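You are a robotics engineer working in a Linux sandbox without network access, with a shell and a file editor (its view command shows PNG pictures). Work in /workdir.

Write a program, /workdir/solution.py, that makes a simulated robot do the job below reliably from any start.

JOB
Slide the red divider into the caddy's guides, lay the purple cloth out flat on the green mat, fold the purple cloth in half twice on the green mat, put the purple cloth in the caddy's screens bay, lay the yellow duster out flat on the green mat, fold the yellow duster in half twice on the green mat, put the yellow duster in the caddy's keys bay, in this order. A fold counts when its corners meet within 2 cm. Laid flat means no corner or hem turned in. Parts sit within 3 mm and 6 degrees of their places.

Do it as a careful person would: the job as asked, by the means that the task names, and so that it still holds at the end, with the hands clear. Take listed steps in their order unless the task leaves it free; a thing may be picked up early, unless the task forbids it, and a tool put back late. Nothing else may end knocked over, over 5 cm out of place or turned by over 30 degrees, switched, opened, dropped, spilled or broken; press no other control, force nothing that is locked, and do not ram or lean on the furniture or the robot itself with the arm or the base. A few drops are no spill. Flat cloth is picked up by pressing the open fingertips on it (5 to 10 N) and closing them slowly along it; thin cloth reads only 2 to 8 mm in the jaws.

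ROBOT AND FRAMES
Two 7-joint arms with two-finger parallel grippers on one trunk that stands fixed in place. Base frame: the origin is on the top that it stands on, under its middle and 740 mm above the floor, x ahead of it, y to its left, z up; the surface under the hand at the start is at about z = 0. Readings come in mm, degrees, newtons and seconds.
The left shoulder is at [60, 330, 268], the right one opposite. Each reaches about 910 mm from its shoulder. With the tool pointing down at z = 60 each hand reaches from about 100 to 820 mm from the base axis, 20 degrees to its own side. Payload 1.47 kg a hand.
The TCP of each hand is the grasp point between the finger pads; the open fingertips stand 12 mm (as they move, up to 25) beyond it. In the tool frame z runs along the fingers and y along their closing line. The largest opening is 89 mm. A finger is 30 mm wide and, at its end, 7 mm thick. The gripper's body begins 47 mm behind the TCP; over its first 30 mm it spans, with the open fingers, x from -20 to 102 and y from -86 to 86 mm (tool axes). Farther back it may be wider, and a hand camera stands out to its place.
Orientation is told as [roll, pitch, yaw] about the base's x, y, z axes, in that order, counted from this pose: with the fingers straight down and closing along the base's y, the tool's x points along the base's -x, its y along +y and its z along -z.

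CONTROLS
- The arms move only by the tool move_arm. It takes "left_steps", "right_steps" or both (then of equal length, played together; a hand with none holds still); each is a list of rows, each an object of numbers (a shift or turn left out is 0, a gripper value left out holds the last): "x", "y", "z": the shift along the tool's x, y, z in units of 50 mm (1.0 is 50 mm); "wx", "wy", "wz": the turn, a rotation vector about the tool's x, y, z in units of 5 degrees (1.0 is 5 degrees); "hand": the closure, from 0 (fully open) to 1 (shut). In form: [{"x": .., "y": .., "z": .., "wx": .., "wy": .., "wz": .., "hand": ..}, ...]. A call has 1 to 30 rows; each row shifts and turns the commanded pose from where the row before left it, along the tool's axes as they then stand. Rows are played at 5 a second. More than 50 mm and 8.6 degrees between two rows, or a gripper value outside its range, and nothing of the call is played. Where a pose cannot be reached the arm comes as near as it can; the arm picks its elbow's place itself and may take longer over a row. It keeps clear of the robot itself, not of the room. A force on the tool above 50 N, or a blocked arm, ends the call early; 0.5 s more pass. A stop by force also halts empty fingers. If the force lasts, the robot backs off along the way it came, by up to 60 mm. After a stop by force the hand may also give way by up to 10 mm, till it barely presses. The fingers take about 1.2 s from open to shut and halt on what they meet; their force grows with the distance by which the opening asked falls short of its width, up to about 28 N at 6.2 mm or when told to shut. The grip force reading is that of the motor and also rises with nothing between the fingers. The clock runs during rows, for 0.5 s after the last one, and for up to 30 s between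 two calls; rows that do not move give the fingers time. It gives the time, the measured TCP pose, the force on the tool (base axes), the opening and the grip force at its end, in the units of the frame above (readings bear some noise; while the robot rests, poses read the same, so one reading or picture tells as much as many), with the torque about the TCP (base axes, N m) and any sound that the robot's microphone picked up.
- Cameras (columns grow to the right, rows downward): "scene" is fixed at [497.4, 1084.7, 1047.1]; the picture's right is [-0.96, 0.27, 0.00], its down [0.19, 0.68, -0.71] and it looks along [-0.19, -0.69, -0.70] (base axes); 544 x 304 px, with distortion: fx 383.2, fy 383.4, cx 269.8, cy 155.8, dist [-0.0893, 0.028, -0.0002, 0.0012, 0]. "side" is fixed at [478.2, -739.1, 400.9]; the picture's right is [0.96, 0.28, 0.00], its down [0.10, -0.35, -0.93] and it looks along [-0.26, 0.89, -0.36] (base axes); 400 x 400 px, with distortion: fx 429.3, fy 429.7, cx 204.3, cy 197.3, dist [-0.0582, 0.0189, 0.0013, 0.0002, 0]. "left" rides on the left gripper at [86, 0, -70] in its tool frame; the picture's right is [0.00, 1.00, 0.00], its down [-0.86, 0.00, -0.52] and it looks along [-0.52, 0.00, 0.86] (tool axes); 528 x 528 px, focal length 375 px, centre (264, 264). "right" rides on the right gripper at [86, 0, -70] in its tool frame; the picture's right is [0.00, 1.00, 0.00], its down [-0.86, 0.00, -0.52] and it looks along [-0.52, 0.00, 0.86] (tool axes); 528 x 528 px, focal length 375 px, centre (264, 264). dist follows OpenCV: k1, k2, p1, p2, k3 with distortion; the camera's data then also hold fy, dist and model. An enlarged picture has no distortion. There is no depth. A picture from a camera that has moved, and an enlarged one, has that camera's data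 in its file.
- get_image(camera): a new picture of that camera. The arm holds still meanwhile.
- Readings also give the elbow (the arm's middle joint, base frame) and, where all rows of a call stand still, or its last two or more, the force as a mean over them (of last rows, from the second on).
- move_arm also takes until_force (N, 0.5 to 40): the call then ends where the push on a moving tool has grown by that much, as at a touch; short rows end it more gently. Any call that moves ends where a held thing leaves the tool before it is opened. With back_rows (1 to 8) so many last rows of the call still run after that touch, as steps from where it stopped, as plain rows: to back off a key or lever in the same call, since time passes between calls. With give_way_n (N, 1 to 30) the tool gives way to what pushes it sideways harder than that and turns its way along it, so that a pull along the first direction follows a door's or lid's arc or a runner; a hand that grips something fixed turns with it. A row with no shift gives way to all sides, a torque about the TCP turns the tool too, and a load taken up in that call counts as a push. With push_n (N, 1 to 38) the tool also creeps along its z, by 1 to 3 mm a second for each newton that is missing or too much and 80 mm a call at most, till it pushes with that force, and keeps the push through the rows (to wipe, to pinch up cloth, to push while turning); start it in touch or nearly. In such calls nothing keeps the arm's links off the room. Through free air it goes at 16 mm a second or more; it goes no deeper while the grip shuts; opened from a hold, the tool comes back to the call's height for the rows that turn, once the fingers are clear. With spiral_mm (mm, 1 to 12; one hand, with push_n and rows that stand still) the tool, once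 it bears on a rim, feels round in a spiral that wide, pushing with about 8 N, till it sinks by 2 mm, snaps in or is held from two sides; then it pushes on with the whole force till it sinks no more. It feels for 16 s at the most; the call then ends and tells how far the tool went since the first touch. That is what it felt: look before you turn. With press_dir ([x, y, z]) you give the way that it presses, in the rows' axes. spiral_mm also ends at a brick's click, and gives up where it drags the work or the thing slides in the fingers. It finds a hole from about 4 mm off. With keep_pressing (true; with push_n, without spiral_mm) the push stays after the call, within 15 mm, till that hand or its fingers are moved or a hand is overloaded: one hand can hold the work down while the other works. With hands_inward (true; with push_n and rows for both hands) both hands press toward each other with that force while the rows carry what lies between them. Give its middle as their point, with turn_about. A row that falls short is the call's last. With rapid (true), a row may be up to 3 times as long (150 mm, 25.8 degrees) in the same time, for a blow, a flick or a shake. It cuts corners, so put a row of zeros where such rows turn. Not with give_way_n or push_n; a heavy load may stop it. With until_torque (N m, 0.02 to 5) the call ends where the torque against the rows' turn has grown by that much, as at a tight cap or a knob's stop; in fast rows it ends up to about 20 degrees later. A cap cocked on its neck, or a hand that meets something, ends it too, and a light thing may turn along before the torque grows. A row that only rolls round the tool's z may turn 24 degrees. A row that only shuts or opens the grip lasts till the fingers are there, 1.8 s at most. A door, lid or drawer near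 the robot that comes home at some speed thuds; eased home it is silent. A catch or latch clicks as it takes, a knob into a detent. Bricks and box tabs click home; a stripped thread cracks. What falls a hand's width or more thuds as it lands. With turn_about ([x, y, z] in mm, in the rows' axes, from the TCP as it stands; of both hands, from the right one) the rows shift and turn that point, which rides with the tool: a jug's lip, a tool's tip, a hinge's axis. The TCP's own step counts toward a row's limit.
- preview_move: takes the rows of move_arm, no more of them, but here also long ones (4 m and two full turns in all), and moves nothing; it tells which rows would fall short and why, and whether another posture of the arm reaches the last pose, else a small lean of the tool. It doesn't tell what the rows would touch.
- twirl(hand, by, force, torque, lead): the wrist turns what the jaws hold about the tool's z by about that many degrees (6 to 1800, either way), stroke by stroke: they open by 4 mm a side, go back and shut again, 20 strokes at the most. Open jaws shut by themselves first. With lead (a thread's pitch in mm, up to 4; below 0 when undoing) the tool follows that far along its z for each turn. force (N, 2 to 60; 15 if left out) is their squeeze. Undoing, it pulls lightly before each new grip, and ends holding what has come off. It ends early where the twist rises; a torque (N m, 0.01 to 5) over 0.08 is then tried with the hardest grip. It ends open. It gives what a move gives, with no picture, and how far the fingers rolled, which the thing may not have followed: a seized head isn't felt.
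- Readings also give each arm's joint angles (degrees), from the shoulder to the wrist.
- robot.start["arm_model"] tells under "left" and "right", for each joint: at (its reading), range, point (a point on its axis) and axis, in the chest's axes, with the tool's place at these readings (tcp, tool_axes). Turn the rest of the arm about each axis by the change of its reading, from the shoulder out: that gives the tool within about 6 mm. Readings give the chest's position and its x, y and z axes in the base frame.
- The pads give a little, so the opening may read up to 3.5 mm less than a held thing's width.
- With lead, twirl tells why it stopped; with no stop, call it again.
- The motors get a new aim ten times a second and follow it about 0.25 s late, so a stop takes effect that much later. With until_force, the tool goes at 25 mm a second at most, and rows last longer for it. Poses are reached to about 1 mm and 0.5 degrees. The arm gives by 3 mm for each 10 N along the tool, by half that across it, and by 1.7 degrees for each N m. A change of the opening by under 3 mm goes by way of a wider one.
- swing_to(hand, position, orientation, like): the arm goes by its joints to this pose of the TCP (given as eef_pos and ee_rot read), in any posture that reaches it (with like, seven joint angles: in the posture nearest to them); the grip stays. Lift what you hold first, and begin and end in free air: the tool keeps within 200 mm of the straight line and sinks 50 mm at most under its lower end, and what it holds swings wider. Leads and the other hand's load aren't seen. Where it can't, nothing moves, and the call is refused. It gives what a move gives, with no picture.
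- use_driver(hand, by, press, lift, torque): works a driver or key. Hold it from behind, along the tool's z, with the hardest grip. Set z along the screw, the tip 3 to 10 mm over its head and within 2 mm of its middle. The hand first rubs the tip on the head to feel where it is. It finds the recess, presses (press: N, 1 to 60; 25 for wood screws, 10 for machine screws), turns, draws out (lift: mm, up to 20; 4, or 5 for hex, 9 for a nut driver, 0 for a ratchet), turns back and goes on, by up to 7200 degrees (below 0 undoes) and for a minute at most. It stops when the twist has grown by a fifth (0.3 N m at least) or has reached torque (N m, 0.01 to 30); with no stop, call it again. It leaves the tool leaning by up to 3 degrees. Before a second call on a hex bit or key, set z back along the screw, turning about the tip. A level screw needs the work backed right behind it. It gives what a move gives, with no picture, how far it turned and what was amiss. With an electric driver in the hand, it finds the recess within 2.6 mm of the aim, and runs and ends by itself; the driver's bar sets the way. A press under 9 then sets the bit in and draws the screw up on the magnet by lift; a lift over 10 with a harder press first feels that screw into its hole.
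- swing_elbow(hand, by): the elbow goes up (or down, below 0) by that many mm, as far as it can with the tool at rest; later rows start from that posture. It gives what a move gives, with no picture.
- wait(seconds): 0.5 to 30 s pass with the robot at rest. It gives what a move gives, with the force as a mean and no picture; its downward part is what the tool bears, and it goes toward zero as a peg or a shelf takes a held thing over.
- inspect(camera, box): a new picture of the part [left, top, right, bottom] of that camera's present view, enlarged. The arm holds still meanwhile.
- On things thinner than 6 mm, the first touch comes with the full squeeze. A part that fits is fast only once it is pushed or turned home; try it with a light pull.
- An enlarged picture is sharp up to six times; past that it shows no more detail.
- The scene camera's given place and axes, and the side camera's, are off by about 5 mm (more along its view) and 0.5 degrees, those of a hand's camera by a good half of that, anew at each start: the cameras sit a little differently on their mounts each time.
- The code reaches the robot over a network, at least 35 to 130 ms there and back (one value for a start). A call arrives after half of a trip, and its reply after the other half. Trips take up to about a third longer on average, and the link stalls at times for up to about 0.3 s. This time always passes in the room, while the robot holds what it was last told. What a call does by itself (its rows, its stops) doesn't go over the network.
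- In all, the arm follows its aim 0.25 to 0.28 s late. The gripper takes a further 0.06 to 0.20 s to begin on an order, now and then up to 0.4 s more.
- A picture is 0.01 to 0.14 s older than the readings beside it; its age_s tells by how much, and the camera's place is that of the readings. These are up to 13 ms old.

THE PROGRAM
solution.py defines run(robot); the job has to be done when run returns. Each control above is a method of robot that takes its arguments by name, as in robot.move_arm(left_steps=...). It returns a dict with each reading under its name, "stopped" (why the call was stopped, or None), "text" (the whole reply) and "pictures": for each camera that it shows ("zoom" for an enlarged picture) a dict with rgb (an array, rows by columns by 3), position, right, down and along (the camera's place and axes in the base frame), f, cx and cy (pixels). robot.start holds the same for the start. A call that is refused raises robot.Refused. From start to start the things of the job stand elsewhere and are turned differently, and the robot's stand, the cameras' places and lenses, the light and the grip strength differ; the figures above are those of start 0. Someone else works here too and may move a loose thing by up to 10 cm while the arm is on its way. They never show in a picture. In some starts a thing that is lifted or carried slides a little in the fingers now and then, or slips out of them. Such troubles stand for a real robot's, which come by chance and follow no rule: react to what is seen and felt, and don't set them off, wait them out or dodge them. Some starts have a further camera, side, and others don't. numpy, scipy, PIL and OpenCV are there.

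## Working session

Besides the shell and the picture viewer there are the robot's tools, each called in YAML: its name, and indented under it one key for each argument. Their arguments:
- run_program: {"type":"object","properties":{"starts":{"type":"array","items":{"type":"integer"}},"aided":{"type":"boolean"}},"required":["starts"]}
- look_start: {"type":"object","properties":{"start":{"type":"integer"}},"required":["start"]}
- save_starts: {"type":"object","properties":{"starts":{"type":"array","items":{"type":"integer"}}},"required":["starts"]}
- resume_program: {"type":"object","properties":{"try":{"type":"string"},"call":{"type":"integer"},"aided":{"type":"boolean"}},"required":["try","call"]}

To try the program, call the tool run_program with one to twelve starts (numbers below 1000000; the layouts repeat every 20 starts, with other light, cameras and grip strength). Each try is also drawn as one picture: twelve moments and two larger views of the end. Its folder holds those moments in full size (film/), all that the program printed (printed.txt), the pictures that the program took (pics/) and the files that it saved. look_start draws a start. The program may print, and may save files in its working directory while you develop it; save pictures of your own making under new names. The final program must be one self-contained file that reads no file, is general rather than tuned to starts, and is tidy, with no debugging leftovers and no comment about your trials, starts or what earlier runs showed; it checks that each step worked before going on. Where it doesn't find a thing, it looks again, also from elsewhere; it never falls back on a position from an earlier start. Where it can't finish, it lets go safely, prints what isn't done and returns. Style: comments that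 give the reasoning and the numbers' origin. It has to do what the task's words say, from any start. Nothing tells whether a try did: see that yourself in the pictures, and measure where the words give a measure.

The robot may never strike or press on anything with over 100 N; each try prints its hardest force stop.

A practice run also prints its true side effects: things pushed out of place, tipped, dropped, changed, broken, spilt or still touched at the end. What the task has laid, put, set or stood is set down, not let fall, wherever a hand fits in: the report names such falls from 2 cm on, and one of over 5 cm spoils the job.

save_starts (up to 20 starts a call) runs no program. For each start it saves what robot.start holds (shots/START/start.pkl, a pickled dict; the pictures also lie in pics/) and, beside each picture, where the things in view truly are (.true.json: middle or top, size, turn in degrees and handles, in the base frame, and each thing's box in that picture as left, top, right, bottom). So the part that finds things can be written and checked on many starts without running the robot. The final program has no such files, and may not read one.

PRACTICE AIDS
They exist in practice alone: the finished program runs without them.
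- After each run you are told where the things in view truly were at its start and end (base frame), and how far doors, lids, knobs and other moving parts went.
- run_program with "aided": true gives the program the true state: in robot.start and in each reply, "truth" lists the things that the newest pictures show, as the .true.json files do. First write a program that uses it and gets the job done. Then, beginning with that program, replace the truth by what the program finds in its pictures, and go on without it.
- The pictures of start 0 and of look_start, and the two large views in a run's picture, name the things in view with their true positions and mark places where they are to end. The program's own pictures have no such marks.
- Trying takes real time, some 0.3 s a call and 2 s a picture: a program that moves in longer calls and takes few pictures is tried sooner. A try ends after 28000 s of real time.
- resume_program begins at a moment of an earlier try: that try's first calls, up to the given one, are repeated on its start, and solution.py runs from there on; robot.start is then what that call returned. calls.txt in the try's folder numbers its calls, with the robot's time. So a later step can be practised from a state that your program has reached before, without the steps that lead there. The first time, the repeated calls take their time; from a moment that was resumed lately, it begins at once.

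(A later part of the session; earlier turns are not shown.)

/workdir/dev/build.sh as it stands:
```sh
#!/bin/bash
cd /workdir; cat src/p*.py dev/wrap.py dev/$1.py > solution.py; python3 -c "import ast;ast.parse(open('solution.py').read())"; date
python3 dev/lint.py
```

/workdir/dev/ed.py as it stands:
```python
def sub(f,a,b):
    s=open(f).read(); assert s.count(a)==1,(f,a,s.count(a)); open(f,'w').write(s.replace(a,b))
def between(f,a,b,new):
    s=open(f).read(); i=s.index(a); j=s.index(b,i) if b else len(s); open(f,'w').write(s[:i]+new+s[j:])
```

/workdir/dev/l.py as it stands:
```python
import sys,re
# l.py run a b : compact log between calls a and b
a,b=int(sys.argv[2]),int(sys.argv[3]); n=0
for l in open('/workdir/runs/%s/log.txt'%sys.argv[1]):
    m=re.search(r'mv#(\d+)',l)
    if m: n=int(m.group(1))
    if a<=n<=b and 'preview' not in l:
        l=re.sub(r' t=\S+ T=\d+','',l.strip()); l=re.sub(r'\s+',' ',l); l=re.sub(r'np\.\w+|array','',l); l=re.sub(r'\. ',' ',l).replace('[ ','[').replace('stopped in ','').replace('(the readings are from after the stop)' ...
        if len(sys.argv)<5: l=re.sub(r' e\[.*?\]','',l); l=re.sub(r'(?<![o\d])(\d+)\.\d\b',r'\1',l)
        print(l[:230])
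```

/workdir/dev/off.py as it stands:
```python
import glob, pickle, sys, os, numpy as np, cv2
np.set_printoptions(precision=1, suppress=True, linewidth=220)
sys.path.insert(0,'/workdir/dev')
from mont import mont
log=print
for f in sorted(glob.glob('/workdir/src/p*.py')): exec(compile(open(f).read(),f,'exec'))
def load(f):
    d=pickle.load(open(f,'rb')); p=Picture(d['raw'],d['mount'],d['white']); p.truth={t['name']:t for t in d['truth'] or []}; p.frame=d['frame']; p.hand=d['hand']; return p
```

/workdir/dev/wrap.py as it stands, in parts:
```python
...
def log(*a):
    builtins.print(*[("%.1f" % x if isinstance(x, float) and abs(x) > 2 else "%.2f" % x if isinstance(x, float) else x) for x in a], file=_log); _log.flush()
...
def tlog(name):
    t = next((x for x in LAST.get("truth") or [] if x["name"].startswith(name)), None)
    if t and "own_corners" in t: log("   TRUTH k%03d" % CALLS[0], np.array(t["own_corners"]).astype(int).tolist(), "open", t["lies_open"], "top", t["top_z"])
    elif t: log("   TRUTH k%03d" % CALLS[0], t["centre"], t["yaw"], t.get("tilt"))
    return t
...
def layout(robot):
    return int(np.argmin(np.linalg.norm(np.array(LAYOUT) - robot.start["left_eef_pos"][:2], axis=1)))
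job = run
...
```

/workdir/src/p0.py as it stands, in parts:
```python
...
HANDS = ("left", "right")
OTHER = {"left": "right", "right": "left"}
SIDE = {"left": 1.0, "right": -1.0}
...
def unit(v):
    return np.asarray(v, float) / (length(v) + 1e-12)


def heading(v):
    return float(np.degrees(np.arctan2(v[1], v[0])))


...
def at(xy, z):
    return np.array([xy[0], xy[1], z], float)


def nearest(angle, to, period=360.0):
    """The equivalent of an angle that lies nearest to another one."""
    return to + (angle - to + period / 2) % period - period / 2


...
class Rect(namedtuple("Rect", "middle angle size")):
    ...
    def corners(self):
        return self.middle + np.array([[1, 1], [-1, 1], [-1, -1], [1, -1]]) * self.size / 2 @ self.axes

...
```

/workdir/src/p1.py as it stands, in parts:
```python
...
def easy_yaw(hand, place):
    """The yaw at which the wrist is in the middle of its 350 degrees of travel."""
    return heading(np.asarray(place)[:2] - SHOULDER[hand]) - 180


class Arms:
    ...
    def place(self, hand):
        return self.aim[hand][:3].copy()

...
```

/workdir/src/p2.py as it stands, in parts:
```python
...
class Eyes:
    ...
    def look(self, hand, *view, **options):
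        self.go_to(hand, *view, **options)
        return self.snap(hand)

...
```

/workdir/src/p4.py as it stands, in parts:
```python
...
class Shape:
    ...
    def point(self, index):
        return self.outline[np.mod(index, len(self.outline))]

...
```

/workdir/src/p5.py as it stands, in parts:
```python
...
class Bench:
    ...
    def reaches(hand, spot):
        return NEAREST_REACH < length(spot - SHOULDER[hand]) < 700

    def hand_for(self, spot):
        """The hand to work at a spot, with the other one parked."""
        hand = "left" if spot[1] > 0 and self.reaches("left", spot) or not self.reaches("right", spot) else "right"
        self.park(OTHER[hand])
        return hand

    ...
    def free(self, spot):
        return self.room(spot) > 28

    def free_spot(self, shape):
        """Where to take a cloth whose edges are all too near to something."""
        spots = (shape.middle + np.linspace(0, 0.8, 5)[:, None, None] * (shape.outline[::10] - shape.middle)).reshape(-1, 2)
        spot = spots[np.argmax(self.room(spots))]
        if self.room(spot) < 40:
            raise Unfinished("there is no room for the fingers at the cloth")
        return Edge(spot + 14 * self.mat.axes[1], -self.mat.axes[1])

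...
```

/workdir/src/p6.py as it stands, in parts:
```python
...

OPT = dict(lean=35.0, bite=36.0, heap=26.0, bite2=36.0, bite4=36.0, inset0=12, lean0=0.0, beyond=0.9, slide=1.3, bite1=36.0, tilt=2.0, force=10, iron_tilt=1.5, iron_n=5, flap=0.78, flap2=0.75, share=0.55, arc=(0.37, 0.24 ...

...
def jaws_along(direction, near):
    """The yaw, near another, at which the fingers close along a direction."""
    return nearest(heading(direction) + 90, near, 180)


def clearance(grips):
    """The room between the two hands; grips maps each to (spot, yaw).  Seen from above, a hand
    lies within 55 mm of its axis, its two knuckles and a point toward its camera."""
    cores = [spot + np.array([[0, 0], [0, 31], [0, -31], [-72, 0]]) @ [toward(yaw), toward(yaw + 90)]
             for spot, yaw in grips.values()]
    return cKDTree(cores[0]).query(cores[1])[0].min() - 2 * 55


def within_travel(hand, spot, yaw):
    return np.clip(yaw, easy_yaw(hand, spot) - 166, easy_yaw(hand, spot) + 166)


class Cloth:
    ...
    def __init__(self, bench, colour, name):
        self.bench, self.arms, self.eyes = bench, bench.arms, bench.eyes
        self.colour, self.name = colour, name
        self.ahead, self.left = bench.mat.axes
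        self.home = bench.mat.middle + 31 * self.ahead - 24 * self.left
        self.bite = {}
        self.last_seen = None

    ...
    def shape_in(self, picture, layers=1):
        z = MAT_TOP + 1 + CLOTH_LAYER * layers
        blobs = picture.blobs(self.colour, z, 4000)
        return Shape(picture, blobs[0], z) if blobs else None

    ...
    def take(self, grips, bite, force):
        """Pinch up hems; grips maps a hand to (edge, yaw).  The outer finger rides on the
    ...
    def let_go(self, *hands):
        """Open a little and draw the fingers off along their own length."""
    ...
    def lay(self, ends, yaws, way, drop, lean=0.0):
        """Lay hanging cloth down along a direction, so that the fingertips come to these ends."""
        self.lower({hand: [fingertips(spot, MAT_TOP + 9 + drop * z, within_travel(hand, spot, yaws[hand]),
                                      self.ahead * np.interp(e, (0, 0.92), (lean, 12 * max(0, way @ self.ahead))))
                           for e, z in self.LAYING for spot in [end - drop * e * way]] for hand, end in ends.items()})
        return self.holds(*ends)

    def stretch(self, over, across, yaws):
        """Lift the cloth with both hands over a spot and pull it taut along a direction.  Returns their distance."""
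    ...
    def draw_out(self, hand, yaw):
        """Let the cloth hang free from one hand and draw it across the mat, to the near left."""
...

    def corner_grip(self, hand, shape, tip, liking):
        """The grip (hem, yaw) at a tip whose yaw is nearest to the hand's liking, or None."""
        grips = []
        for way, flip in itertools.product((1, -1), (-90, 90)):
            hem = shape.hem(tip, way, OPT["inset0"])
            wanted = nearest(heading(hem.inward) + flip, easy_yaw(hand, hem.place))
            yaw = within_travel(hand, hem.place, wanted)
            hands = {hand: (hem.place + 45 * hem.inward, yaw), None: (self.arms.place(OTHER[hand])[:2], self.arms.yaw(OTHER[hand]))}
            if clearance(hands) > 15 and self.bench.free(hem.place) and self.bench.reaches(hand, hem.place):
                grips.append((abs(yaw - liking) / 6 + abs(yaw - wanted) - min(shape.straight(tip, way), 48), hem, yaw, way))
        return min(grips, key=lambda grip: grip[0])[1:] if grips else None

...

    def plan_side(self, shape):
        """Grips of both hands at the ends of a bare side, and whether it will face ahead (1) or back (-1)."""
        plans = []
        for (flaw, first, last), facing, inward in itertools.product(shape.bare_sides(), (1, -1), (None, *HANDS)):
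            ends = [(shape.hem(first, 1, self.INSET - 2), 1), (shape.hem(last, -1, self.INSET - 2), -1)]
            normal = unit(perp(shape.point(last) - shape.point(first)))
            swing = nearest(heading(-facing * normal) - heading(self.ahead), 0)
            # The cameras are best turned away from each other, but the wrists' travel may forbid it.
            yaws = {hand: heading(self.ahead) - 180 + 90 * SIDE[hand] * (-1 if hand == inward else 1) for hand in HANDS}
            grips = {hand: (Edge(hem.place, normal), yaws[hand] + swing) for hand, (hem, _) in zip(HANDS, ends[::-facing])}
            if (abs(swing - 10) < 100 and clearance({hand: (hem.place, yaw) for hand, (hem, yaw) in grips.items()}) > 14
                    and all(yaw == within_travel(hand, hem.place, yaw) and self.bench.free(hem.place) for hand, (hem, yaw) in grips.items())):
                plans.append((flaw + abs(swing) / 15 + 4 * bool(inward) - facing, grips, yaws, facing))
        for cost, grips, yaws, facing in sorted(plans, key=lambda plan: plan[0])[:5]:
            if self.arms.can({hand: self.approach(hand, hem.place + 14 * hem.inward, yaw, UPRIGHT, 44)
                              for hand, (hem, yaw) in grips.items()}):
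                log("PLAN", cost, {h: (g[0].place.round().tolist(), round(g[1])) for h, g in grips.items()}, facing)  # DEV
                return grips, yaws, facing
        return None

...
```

View /workdir/tmp/m1.png

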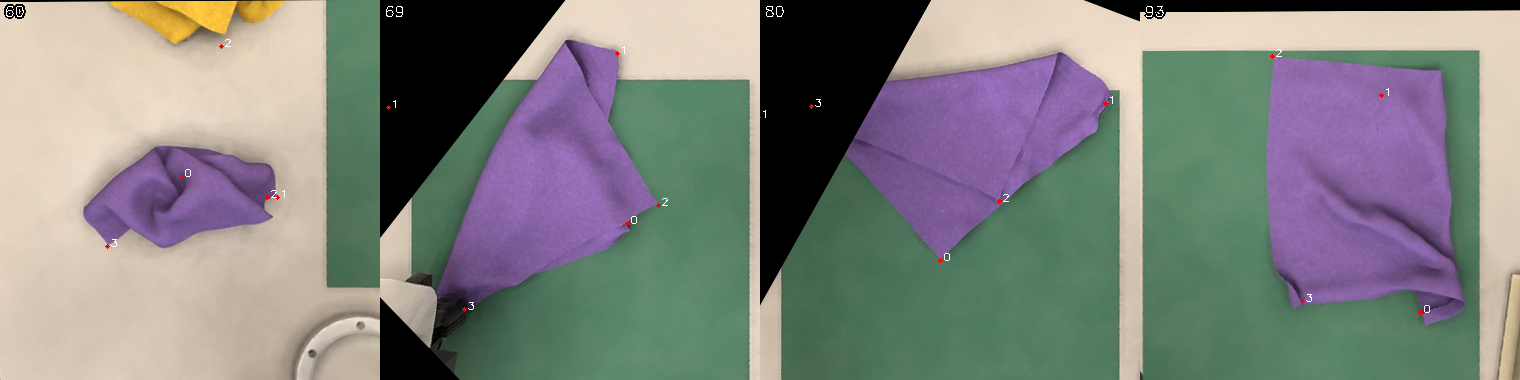

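```bash
cd /workdir && mkdir -p old/src4 && cp src/*.py old/src4/ && cat dev/ed.py && cat > tmp/e.py <<'P'
exec(open('dev/ed.py').read())
f='src/p6.py'
between(f,'    def corner_grip(self','    def plan_side(self','''    def corner_grip(self, hand, shape, tip, inset, liking=None):
        """The grip (hem, yaw, way) at a tip, or None.  The camera is to stand off beyond the tip:
        then the hem runs toward the other hand without a twist when the cloth is stretched."""
        grips = []
        for way in (1, -1):
            hem = shape.hem(tip, way, inset)
            straight = wanted = nearest(heading(hem.inward) - 90 * way, liking or easy_yaw(hand, hem.place))
            if liking and abs(wanted - liking) > 110:
                wanted = nearest(wanted, liking, 180)
            yaw = within_travel(hand, hem.place, wanted)
            hands = {hand: (hem.place + 30 * hem.inward, yaw), None: (self.arms.place(OTHER[hand])[:2], self.arms.yaw(OTHER[hand]))}
            if clearance(hands) > 15 and self.bench.free(hem.place) and self.bench.reaches(hand, hem.place):
                cost = abs(straight - (liking or straight)) / 3 + abs(yaw - wanted) - min(shape.straight(tip, way), 48)
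                grips.append((cost, hem, yaw, way))
        return min(grips, key=lambda grip: grip[0])[1:] if grips else None

    def take_trailing(self, spot, way, inset):
        """While the left hand holds on, the right one takes the tip that lies farthest that way."""
        shape = self.shape_in(self.eyes.look("right", at(spot, 400)))
        if shape is None:
            return False
        tlog(self.colour); log("SHAPE k%03d" % CALLS[0], "corners", shape.corners.round().tolist())  # DEV
        for tip in sorted(shape.tips(), key=lambda tip: -shape.point(tip) @ way)[:2]:
            liking = nearest(heading(self.arms.place("left")[:2] - shape.point(tip)), self.apart["right"])
            grip = self.corner_grip("right", shape, tip, inset, liking)
            log("TRAIL", grip)  # DEV
            if grip:
                return self.take({"right": grip[:2]}, OPT["bite1"], OPT["force"])
        return False

    def unfurl(self, shape, skip):
        """Open the cloth.  When it is drawn along by one corner, the opposite one trails last; drawn
        by these two, a third one does.  Held by the first and the third, it hangs open."""
        hand = self.bench.hand_for(shape.middle)
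        tips = sorted(shape.tips(), key=shape.cornerlike, reverse=True)
        grips = [(*grip, tip) for tip in tips for grip in [self.corner_grip(hand, shape, tip, OPT["inset0"])] if grip]
        if grips:
            hem, yaw, way, tip = grips[skip % len(grips)]
            # The bite ends where the corner comes out of the heap: a pinched bunch keeps its creases.
            bite = np.clip(shape.straight(tip, -way) - 8, OPT["heap"], OPT["bite"])
        else:
            hem, bite = self.bench.free_spot(shape), OPT["bite"]
            yaw = jaws_along(hem.inward, easy_yaw(hand, hem.place))
        log("DRAG", hem, yaw, bite)  # DEV
        held = (self.take({hand: (hem, yaw)}, bite, OPT["force"]) and self.draw_out(hand, self.apart[hand]) and hand == "left"
                and self.take_trailing(self.home + 70 * unit(self.ahead - self.left), 0.7 * self.ahead - self.left, OPT["inset0"]))
        if held:
            span = self.stretch(self.home + 100 * self.ahead, self.left, self.apart)
            end = self.home - 60 * self.ahead + 22 * self.left
            held = self.lay({h: end + SIDE[h] * span / 2 * self.left for h in HANDS}, self.apart, -OPT["slide"] * self.ahead, 185)
        if held:
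            self.let_go("right")
            held = self.take_trailing(self.home + 70 * unit(self.ahead - self.left), self.ahead + 0.3 * self.left, OPT["inset1"])
        if held:
            span = self.stretch(self.home, self.left, self.apart)
            end = self.home + 130 * self.ahead - 10 * self.left
            self.lay({h: end + SIDE[h] * min(span, 230) / 2 * self.left for h in HANDS}, self.apart, self.ahead, 235)
        self.let_go(*HANDS)

''')
sub(f,'''        self.bite = {}
''','''        self.apart = {hand: heading(self.ahead) - 180 + 90 * SIDE[hand] for hand in HANDS}  # yaws with the cameras outward
        self.bite = {}
''')
sub(f,'inset0=12,','inset0=12, inset1=18,')
P
python3 tmp/e.py; grep -n "def plan_side" src/p6.py
cat > dev/d5.py <<'P'
def dev_run(robot):
    n = layout(robot)
    o = dict(bite1=(28., 36.)[n % 2], share=(0.5, 0.6, 0.68)[n % 3])
    OPT.update(o, tries=5); log("OPT", *o.values())
    job(robot)
P
dev/build.sh d5
```

```text
def sub(f,a,b):
    s=open(f).read(); assert s.count(a)==1,(f,a,s.count(a)); open(f,'w').write(s.replace(a,b))
def between(f,a,b,new):
    s=open(f).read(); i=s.index(a); j=s.index(b,i) if b else len(s); open(f,'w').write(s[:i]+new+s[j:])
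234:    def plan_side(self, shape):
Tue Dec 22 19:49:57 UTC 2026
attr? from_matrix 463
attr? from_matrix 181
unused ['truth', 'lies_at']
opt set()
```

run_program:
  starts: [20,21,22,23,24,25]
  aided: true

```text
start 20: the program ran to its end; ended at 414 s after 185 calls; force stops 0; side effects: none; picture: runs/035_start20/film.png
truly, at the start (base frame, mm): red divider middle [303.0, -27.0, 34.0], turned -1.0 degrees; purple cloth middle [249.0, 497.0, 20.0], its own corners [[263.0, 506.0, 1.0], [242.0, 410.0, 1.0], [243.0, 420.0, 2.0], [193.0, 580.0, 1.0]], 21% lying open; green mat top [320.0, 190.0, 2.0], turned 90.0 degrees; caddy's screens bay top [240.0, -165.0, 4.0], turned -90.0 degrees; yellow duster middle [456.0, 494.0, 20.0], its own corners [[497.0, 484.0, 1.0], [463.0, 382.0, 1.0], [393.0, 466.0, 38.0], [493.0, 584.0, 1.0]], 28% lying open; caddy's keys bay top [420.0, -165.0, 4.0], turned -90.0 degrees; divider stand middle [303.0, -27.0, 11.0], turned -1.0 degrees; cleaning caddy middle [330.0, -165.0, 23.0], turned -90.0 degrees
truly, at the end (base frame, mm): red divider middle [330.0, -165.0, 33.0], turned 90.0 degrees; purple cloth middle [347.0, 171.0, 4.0], its own corners [[227.0, 306.0, 3.0], [220.0, 53.0, 8.0], [463.0, 43.0, 3.0], [470.0, 284.0, 3.0]], 94% lying open; green mat top [320.0, 190.0, 2.0], turned 90.0 degrees; caddy's screens bay top [240.0, -165.0, 4.0], turned -90.0 degrees; yellow duster middle [456.0, 494.0, 20.0], its own corners [[497.0, 484.0, 1.0], [463.0, 382.0, 1.0], [393.0, 466.0, 38.0], [493.0, 584.0, 1.0]], 28% lying open; caddy's keys bay top [420.0, -165.0, 4.0], turned -90.0 degrees; cleaning caddy middle [330.0, -165.0, 23.0], turned -90.0 degrees; divider stand middle [303.0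, -27.0, 11.0], turned -1.0 degrees; lead plug middle [260.0, -408.0, 7.0], turned 0.0 degrees; lead plug middle [296.0, -428.0, 7.0], turned 0.0 degrees; lead plug middle [188.0, -398.0, 7.0], turned 0.0 degrees; lead plug middle [224.0, -448.0, 7.0], turned 0.0 degrees; lead plug middle [152.0, -458.0, 7.0], turned 0.0 degrees

start 21: the program ran to its end; ended at 341 s after 156 calls; force stops 1, the hardest at 50 N; side effects: none; picture: runs/035_start21/film.png
truly, at the start (base frame, mm): red divider middle [203.0, -25.0, 34.0], turned -8.0 degrees; purple cloth middle [248.0, 497.0, 20.0], its own corners [[263.0, 506.0, 1.0], [242.0, 410.0, 1.0], [242.0, 420.0, 2.0], [193.0, 580.0, 1.0]], 21% lying open; green mat top [320.0, 190.0, 2.0], turned 90.0 degrees; caddy's screens bay top [240.0, -165.0, 4.0], turned -90.0 degrees; yellow duster middle [456.0, 494.0, 20.0], its own corners [[497.0, 484.0, 1.0], [463.0, 382.0, 1.0], [393.0, 466.0, 38.0], [493.0, 584.0, 1.0]], 28% lying open; caddy's keys bay top [420.0, -165.0, 4.0], turned -90.0 degrees; cleaning caddy middle [330.0, -165.0, 23.0], turned -90.0 degrees; divider stand middle [203.0, -25.0, 11.0], turned -8.0 degrees
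truly, at the end (base frame, mm): red divider middle [328.0, -165.0, 33.0], turned 90.0 degrees; purple cloth middle [345.0, 166.0, 4.0], its own corners [[238.0, 38.0, 9.0], [225.0, 284.0, 3.0], [459.0, 299.0, 14.0], [477.0, 53.0, 13.0]], 91% lying open; green mat top [320.0, 190.0, 2.0], turned 90.0 degrees; caddy's screens bay top [238.0, -164.0, 4.0], turned -90.0 degrees; yellow duster middle [456.0, 494.0, 20.0], its own corners [[497.0, 484.0, 1.0], [463.0, 382.0, 1.0], [393.0, 466.0, 38.0], [493.0, 584.0, 1.0]], 28% lying open; caddy's keys bay top [418.0, -165.0, 4.0], turned -90.0 degrees; cleaning caddy middle [328.0, -164.0, 23.0], turned -90.0 degrees; divider stand middle [203.0, -25.0, 11.0], turned -8.0 degrees; lead plug middle [260.0, -408.0, 7.0], turned 0.0 degrees; lead plug middle [296.0, -428.0, 7.0], turned 0.0 degrees; lead plug middle [188.0, -398.0, 7.0], turned 0.0 degrees; lead plug middle [224.0, -448.0, 7.0], turned 0.0 degrees

start 22: the program ran to its end; ended at 429 s after 183 calls; force stops 0; side effects: none; picture: runs/035_start22/film.png
truly, at the start (base frame, mm): red divider middle [270.0, -32.0, 34.0], turned -4.0 degrees; purple cloth middle [248.0, 497.0, 20.0], its own corners [[263.0, 506.0, 1.0], [242.0, 410.0, 1.0], [242.0, 420.0, 2.0], [193.0, 580.0, 1.0]], 21% lying open; green mat top [320.0, 190.0, 2.0], turned 90.0 degrees; caddy's screens bay top [240.0, -165.0, 4.0], turned -90.0 degrees; yellow duster middle [456.0, 494.0, 20.0], its own corners [[497.0, 484.0, 1.0], [463.0, 382.0, 1.0], [393.0, 466.0, 38.0], [493.0, 584.0, 1.0]], 28% lying open; caddy's keys bay top [420.0, -165.0, 4.0], turned -90.0 degrees; divider stand middle [270.0, -32.0, 11.0], turned -4.0 degrees; cleaning caddy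 middle [330.0, -165.0, 23.0], turned -90.0 degrees
truly, at the end (base frame, mm): red divider middle [329.0, -164.0, 33.0], turned 90.0 degrees; purple cloth middle [350.0, 164.0, 6.0], its own corners [[465.0, 50.0, 15.0], [232.0, 63.0, 3.0], [236.0, 274.0, 18.0], [460.0, 283.0, 13.0]], 83% lying open; green mat top [320.0, 190.0, 2.0], turned 90.0 degrees; caddy's screens bay top [239.0, -164.0, 4.0], turned -90.0 degrees; yellow duster middle [456.0, 494.0, 20.0], its own corners [[497.0, 484.0, 1.0], [463.0, 382.0, 1.0], [393.0, 466.0, 38.0], [493.0, 584.0, 1.0]], 28% lying open; caddy's keys bay top [419.0, -164.0, 4.0], turned -90.0 degrees; cleaning caddy middle [329.0, -164.0, 23.0], turned -90.0 degrees; divider stand middle [270.0, -33.0, 11.0], turned -4.0 degrees; lead plug middle [260.0, -408.0, 7.0], turned 0.0 degrees; lead plug middle [296.0, -428.0, 7.0], turned 0.0 degrees; lead plug middle [188.0, -398.0, 7.0], turned 0.0 degrees; lead plug middle [224.0, -448.0, 7.0], turned 0.0 degrees

start 23: the program ran to its end; ended at 486 s after 216 calls; force stops 0; side effects: none; picture: runs/035_start23/film.png
truly, at the start (base frame, mm): red divider middle [307.0, -29.0, 34.0], turned 1.0 degrees; purple cloth middle [248.0, 497.0, 20.0], its own corners [[263.0, 506.0, 1.0], [242.0, 410.0, 1.0], [242.0, 420.0, 2.0], [193.0, 580.0, 1.0]], 21% lying open; green mat top [320.0, 190.0, 2.0], turned 90.0 degrees; caddy's screens bay top [240.0, -165.0, 4.0], turned -90.0 degrees; yellow duster middle [456.0, 494.0, 20.0], its own corners [[497.0, 484.0, 1.0], [463.0, 382.0, 1.0], [393.0, 466.0, 38.0], [493.0, 584.0, 1.0]], 28% lying open; caddy's keys bay top [420.0, -165.0, 4.0], turned -90.0 degrees; divider stand middle [307.0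, -29.0, 11.0], turned 1.0 degrees; cleaning caddy middle [330.0, -165.0, 23.0], turned -90.0 degrees
truly, at the end (base frame, mm): red divider middle [331.0, -166.0, 33.0], turned 91.0 degrees; purple cloth middle [351.0, 168.0, 4.0], its own corners [[231.0, 42.0, 6.0], [239.0, 286.0, 16.0], [473.0, 294.0, 12.0], [463.0, 59.0, 18.0]], 94% lying open; green mat top [320.0, 190.0, 2.0], turned 90.0 degrees; caddy's screens bay top [241.0, -165.0, 4.0], turned -90.0 degrees; yellow duster middle [456.0, 494.0, 20.0], its own corners [[497.0, 484.0, 1.0], [463.0, 382.0, 1.0], [393.0, 466.0, 38.0], [493.0, 584.0, 1.0]], 28% lying open; caddy's keys bay top [421.0, -165.0, 4.0], turned -90.0 degrees; cleaning caddy middle [331.0, -165.0, 23.0], turned -90.0 degrees; divider stand middle [307.0, -29.0, 11.0], turned 1.0 degrees; lead plug middle [260.0, -408.0, 7.0], turned 0.0 degrees; lead plug middle [296.0, -428.0, 7.0], turned 0.0 degrees; lead plug middle [188.0, -398.0, 7.0], turned 0.0 degrees; lead plug middle [224.0, -448.0, 7.0], turned 0.0 degrees

start 24: the program ran to its end; ended at 417 s after 179 calls; force stops 0; side effects: none; picture: runs/035_start24/film.png
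truly, at the start (base frame, mm): red divider middle [227.0, -31.0, 34.0], turned 3.0 degrees; purple cloth middle [248.0, 497.0, 20.0], its own corners [[263.0, 506.0, 1.0], [242.0, 410.0, 1.0], [242.0, 420.0, 2.0], [193.0, 580.0, 1.0]], 21% lying open; green mat top [320.0, 190.0, 2.0], turned 90.0 degrees; caddy's screens bay top [240.0, -165.0, 4.0], turned -90.0 degrees; yellow duster middle [456.0, 494.0, 20.0], its own corners [[497.0, 484.0, 1.0], [463.0, 382.0, 1.0], [393.0, 466.0, 38.0], [493.0, 584.0, 1.0]], 28% lying open; caddy's keys bay top [420.0, -165.0, 4.0], turned -90.0 degrees; divider stand middle [227.0, -31.0, 11.0], turned 3.0 degrees; cleaning caddy middle [330.0, -165.0, 23.0], turned -90.0 degrees
truly, at the end (base frame, mm): red divider middle [329.0, -165.0, 33.0], turned 90.0 degrees; purple cloth middle [359.0, 172.0, 4.0], its own corners [[236.0, 291.0, 11.0], [475.0, 288.0, 3.0], [488.0, 54.0, 8.0], [240.0, 59.0, 3.0]], 93% lying open; green mat top [320.0, 190.0, 2.0], turned 90.0 degrees; caddy's screens bay top [240.0, -165.0, 4.0], turned -90.0 degrees; yellow duster middle [456.0, 494.0, 20.0], its own corners [[497.0, 484.0, 1.0], [463.0, 382.0, 1.0], [393.0, 466.0, 38.0], [493.0, 584.0, 1.0]], 28% lying open; caddy's keys bay top [420.0, -165.0, 4.0], turned -90.0 degrees; cleaning caddy middle [330.0, -165.0, 23.0], turned -90.0 degrees; divider stand middle [227.0, -32.0, 11.0], turned 3.0 degrees; lead plug middle [260.0, -408.0, 7.0], turned 0.0 degrees; lead plug middle [296.0, -428.0, 7.0], turned 0.0 degrees; lead plug middle [224.0, -448.0, 7.0], turned 0.0 degrees

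start 25: the program ran to its end; ended at 543 s after 221 calls; force stops 0; side effects: none; picture: runs/035_start25/film.png
truly, at the start (base frame, mm): red divider middle [286.0, -30.0, 34.0], turned -1.0 degrees; purple cloth middle [249.0, 497.0, 20.0], its own corners [[263.0, 506.0, 1.0], [242.0, 410.0, 1.0], [243.0, 420.0, 2.0], [193.0, 580.0, 1.0]], 21% lying open; green mat top [320.0, 190.0, 2.0], turned 90.0 degrees; caddy's screens bay top [240.0, -165.0, 4.0], turned -90.0 degrees; yellow duster middle [456.0, 494.0, 20.0], its own corners [[497.0, 484.0, 1.0], [463.0, 382.0, 1.0], [393.0, 466.0, 38.0], [493.0, 584.0, 1.0]], 28% lying open; caddy's keys bay top [420.0, -165.0, 4.0], turned -90.0 degrees; divider stand middle [286.0, -30.0, 11.0], turned -1.0 degrees; cleaning caddy middle [330.0, -165.0, 23.0], turned -90.0 degrees
truly, at the end (base frame, mm): red divider middle [330.0, -165.0, 33.0], turned 90.0 degrees; purple cloth middle [392.0, 151.0, 5.0], its own corners [[283.0, 276.0, 5.0], [265.0, 41.0, 3.0], [504.0, 31.0, 1.0], [502.0, 271.0, 12.0]], 86% lying open; green mat top [320.0, 190.0, 2.0], turned 90.0 degrees; caddy's screens bay top [240.0, -165.0, 4.0], turned -90.0 degrees; yellow duster middle [456.0, 494.0, 20.0], its own corners [[497.0, 484.0, 1.0], [463.0, 382.0, 1.0], [393.0, 466.0, 38.0], [493.0, 584.0, 1.0]], 28% lying open; caddy's keys bay top [420.0, -165.0, 4.0], turned -90.0 degrees; cleaning caddy middle [330.0, -165.0, 23.0], turned -90.0 degrees; divider stand middle [286.0, -30.0, 11.0], turned -1.0 degrees; lead plug middle [260.0, -408.0, 7.0], turned 0.0 degrees; lead plug middle [296.0, -428.0, 7.0], turned 0.0 degrees; lead plug middle [188.0, -398.0, 7.0], turned 0.0 degrees; lead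 plug middle [224.0, -448.0, 7.0], turned 0.0 degrees
```

```bash
cd /workdir; python3 dev/sum.py 035; python3 dev/stages.py 0.6 8 runs/035_start2{0,1,2,3,4,5}:1:9
```

```text
20 28.0 0.50 C f-1.27 f-1.23 s p | D S210 S333 D S332 S212 S205 i i i i S211 (the purple cloth does not lie flat) T567
21 28.0 0.60 C s p | D S335 S234 S210 i i i i S209 !#150 S201 (the purple cloth does not lie flat) T446
22 36.0 0.50 C s p p | D S216 S326 D S306 S206 D S335 S214 S188 S216 (the purple cloth does not lie flat) T700
23 28.0 0.60 C s p p p p | D S221 S328 D S298 S153 D S320 S171 D S212 S162 S206 (the purple cloth does not lie flat) T875
24 36.0 0.68 C s p | D S335 S215 D S217 D S335 S231 S198 i i i i (the purple cloth does not lie flat) T655
25 36.0 0.68 C f0.39 s p | D S216 S327 D S335 S229 D S318 D S334 S220 D S335 S213 (the purple cloth does not lie flat) T886
```

View /workdir/tmp/m.png

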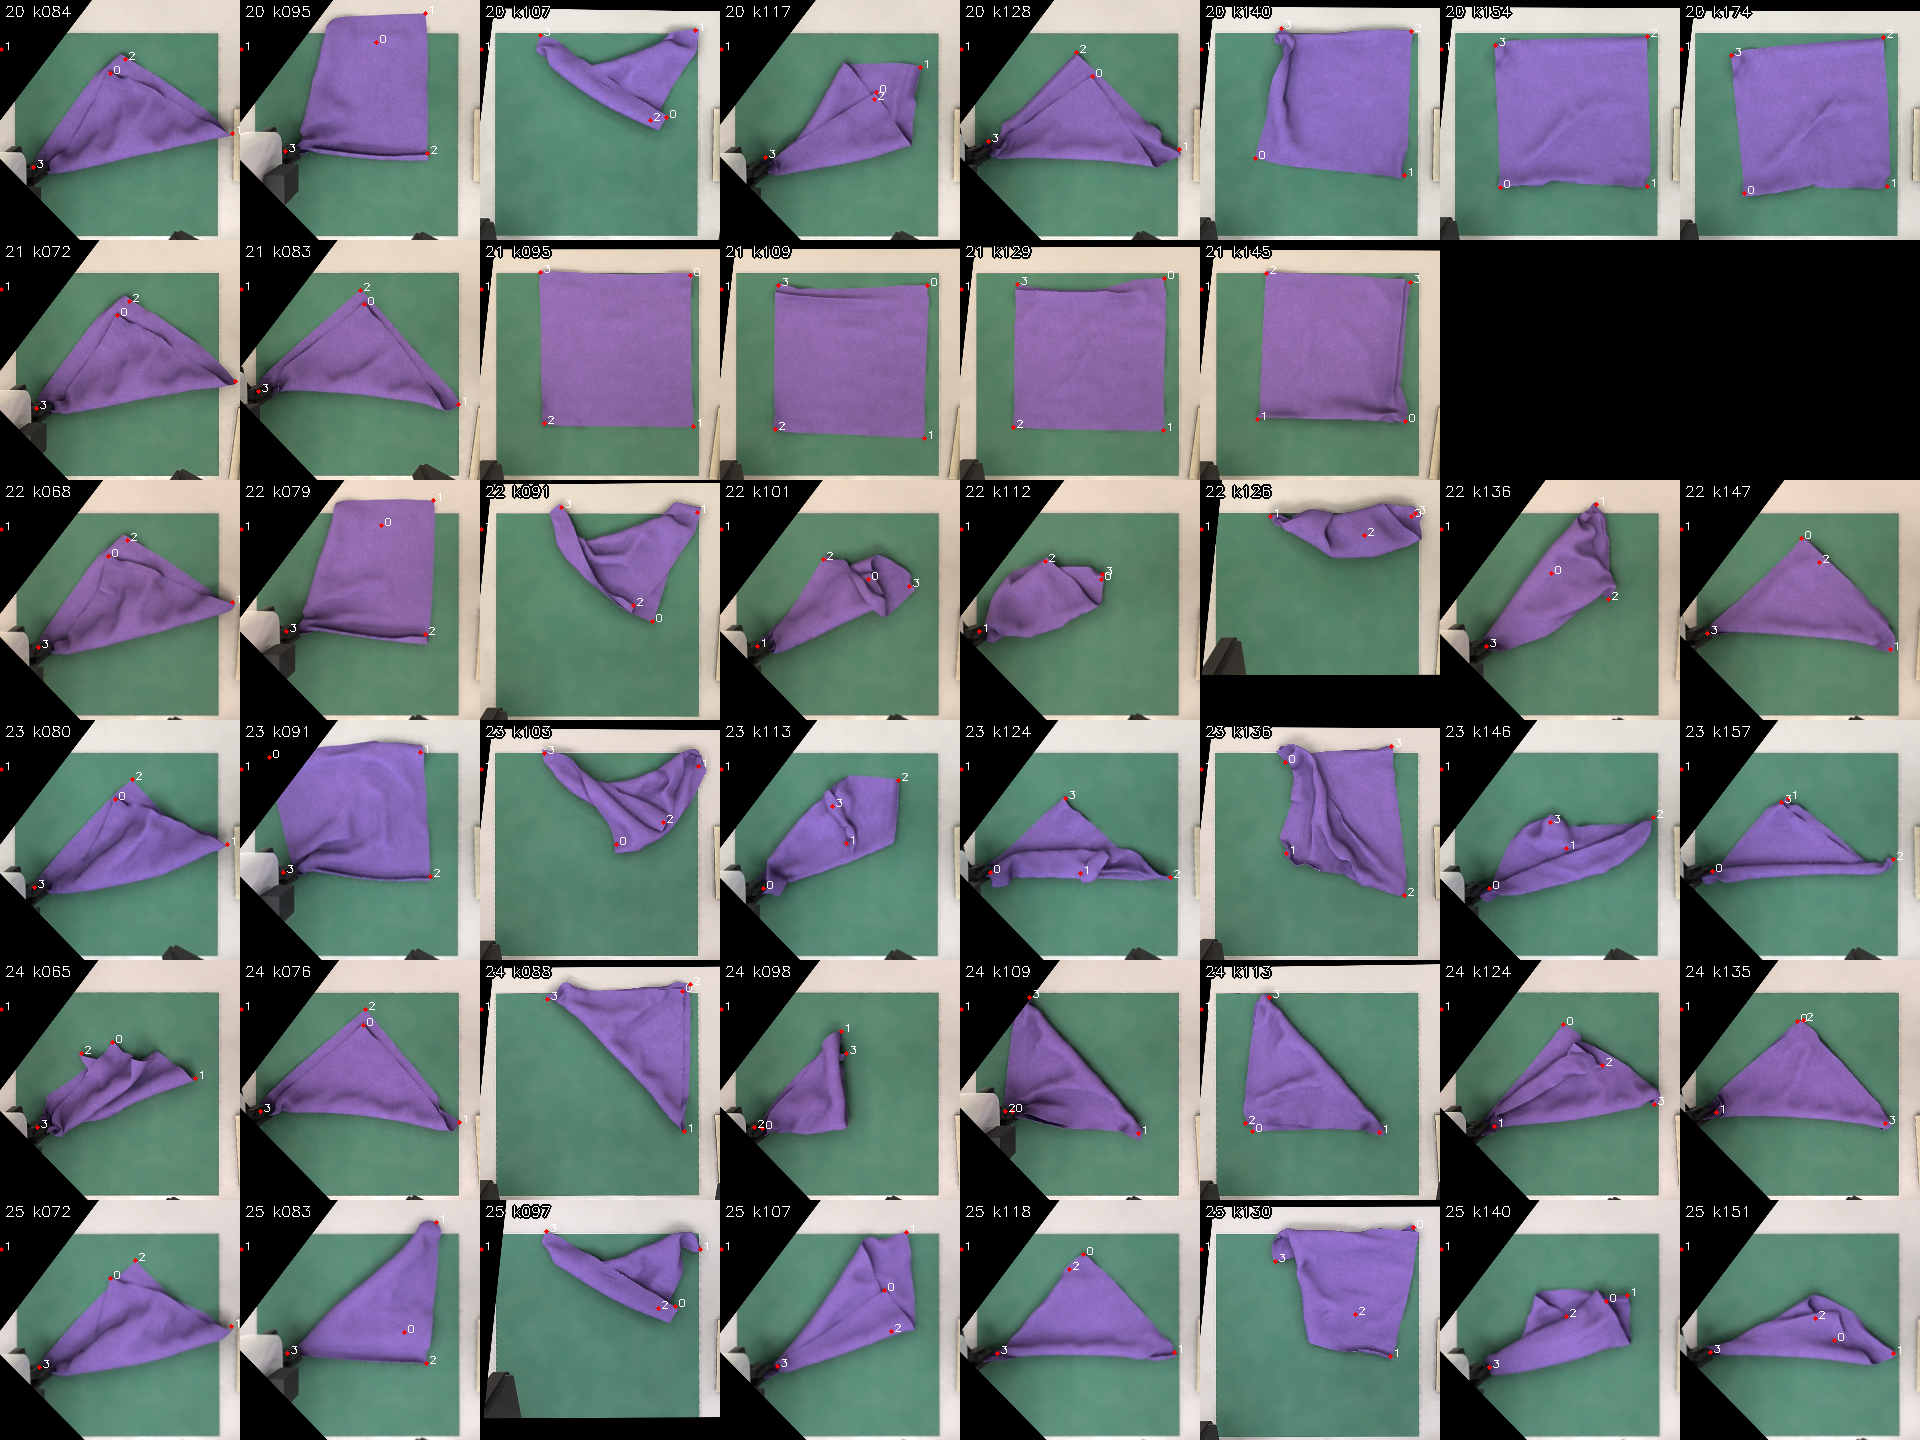

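```bash
cd /workdir && for s in 20 21 22 23 24 25; do echo "== $s"; grep -E "^SHAPE|^TAKE|^SPAN" runs/035_start$s/log.txt | sed -E 's/ corners.*//; s/ cover//; s/SHAPE //; s/TAKE [0-9.]+ /T/; s/[{}'"'"']//g; s/left: /l/; s/right: /r/; s/SPAN /S/' | tr '\n' ' '; echo; done; python3 dev/l.py 035_start21 146 152; grep -n "fit" runs/035_start20/log.txt | head; grep -n "SHIFT" -B8 -A12 old/src2/p6.py | head -50
```

```text
== 20
k072 0.21 Tl1.4 k084 Tr1.9 S210.8 1.40 1.90 k095 Tr2.0 S333.1 1.40 2.6 k107 0.33 Tl1.9 k117 Tr2.2 S332.3 1.90 2.2 k128 Tr1.8 S212.6 1.90 1.80 k140 0.84 Tl2.5, r1.4 S205.0 2.5 1.40 k154 0.96 k174 0.95 Tl2.1, r2.0 S211.3 2.1 2.00 
== 21
k060 0.21 Tl1.5 k072 Tr1.6 S335.0 1.50 1.60 k083 Tr1.7 S234.7 1.50 1.70 k095 1.00 Tl2.5, r1.8 S210.5 2.5 1.80 k109 0.97 k129 0.94 Tl2.4, r2.5 S209.2 1.80 2.5 k145 0.90 Tl2.7, r2.8 S201.7 2.7 2.8 
== 22
k057 0.21 Tl1.3 k068 Tr7.6 S216.5 1.30 7.1 k079 Tr2.5 S326.7 1.30 2.5 k091 0.39 Tl2.1 k101 Tr1.9 S306.1 2.1 1.90 k112 Tr2.5 S206.9 2.1 2.5 k126 0.25 Tl2.4 k136 Tr2.1 S335.0 1.50 2.1 k147 Tr2.3 S214.0 1.50 2.3 k159 0.78 Tl2.1, r2.5 S188.7 2.1 2.5 k172 0.83 Tl2.1, r2.4 S216.4 2.1 2.4 
== 23
k068 0.21 Tl1.6 k080 Tr1.9 S221.3 1.60 1.90 k091 Tr7.8 S328.2 1.60 2.7 k103 0.35 Tl3.0 k113 Tr1.9 S298.5 3.0 1.90 k124 Tr7.7 S153.9 3.0 7.7 k136 0.63 Tl2.5 k146 Tr2.3 S320.9 2.5 2.3 k157 Tr2.8 S171.6 2.5 2.8 k171 0.30 Tl2.1 k181 Tr3.4 S212.1 2.1 3.4 k192 Tr2.5 S162.9 2.1 2.5 k204 0.74 Tl2.1, r1.8 S206.6 2.1 1.80 
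== 24
k054 0.21 Tl1.6 k065 Tr1.6 S335.0 1.60 1.60 k076 Tr2.3 S215.0 1.60 2.3 k088 0.46 Tl3.0 k098 Tr2.3 S217.8 2.00 2.3 k109 k113 0.46 Tl1.6 k124 Tr3.9 S335.0 1.60 3.9 k135 Tr8.0 S231.7 1.60 8.0 k147 0.96 Tl2.4, r1.8 S198.0 2.4 1.80 k160 0.94 
== 25
k060 0.21 Tl1.9 k072 Tr1.9 S216.3 1.90 1.90 k083 Tr2.4 S327.3 1.90 1.80 k097 0.30 Tl1.7 k107 Tr1.8 S335.0 1.70 1.80 k118 Tr2.7 S229.6 1.70 2.7 k130 0.60 Tl2.2 k140 Tr1.4 S318.3 2.2 1.40 k151 k155 0.33 Tl1.8 k166 Tr1.9 S334.3 1.80 1.90 k177 Tr2.5 S220.3 1.80 2.5 k189 0.43 Tl1.9 k200 Tr9.0 S335.0 1.90 8.7 k211 Tr2.0 S213.1 1.90 2.00 
mv#147 21 l [266 265 47 -91 -1 0] F[0 0 -0] o44.4 r [253 62 43 -272 -1 0] F[0 -0 0] o43.5
mv#148 3 l [263 265 40 -91 -2 0] F[0 0 0 ] o44.4 r [254 66 35 -272 -1 0] F[-0 0 0] o43.5
mv#149 12 l [278 264 27 -91 -2 0] F[-0 -0 8] o16.4 r [267 67 27 -271 -1 -0 ] F[-3 -1 9 ] o15.4 {'push_n': 10}
mv#150 5 l [284 264 27 -91 -2 -0] F[-0 0 2] o2.7 r [274 66 28 -271 -1 -0] F[-1 -0 1] o2.8 {'push_n': 6} STOP row 5 (left hand):  50 N ; the commanded pose is now the mea
mv#151 3 l [289 264 40 -91 -2 -0] F[-0 -0 0 ] o2.7 r [279 66 40 -271 -1 -0] F[0 0 0] o2.8
TAKE 36 {'left': 2, 'right': 2}
mv#152 12 l [350 261 317 -90 -0 -0] F[-0 0 -1 ] o2.7 r [351 71 317 -270 0 -0] F[0 1 0] o2.8
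30:  divider fit [-1.27] [262.1  16.   63.3] [ -2.7 -16.8  99.6]
31:  divider fit [-1.23] [268.7  12.6  70.8] [-13.4 -11.3 100. ]
41:  divider fit [0.7] [302.8 -26.5   6.3] [  0.    0.1 179.2]
63:  divider fit [0.74] [ 329.8 -163.9    5.3] [ 0.  -0.3 89.8]
129-    def iron_corner(self, shape, i):
130-        # A corner that is turned right over has its tip twice as far in as its crease.
131-        self.iron(shape.corners[i % 4], shape.corner_tip(i).inward, np.clip(2 * shape.missing()[i % 4] + 16, 40, 64))
132-
133-    def shift(self, shape, by):
134-        """Slide the spread cloth.  It is drawn by its leading part, since pushing would crumple it."""
135-        spot = shape.middle + 0.2 * CLOTH_SIDE * unit(by)
136-        hand = self.bench.hand_for(spot)
137:        log("SHIFT", by)  # DEV
138-        self.arms.go({hand: self.approach(hand, spot, jaws_along(perp(by), easy_yaw(hand, spot)), UPRIGHT, 50)})
139-        # The fingertips grip it no better than the mat does, so it follows about half way.
140-        self.arms.go({hand: [Way(rows=8), Way(spot + unit(by) * min(1.8 * length(by) + 10, 90))]}, step=6, push_n=4)
141-        self.arms.go({hand: Way(z=100)})
142-        return self.find(shape.middle + by)
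143-
144-    def within_reach(self, shape):
145-        """Slide the spread cloth ahead if the left hand cannot get at one of its corners."""
146-        lack = NEAREST_REACH + 4 - np.linalg.norm(shape.corners - SHOULDER["left"], axis=1).min()
147-        return self.shift(shape, (lack + 6) * self.ahead) if lack > 0 else shape
148-
149-    # Spreading
```

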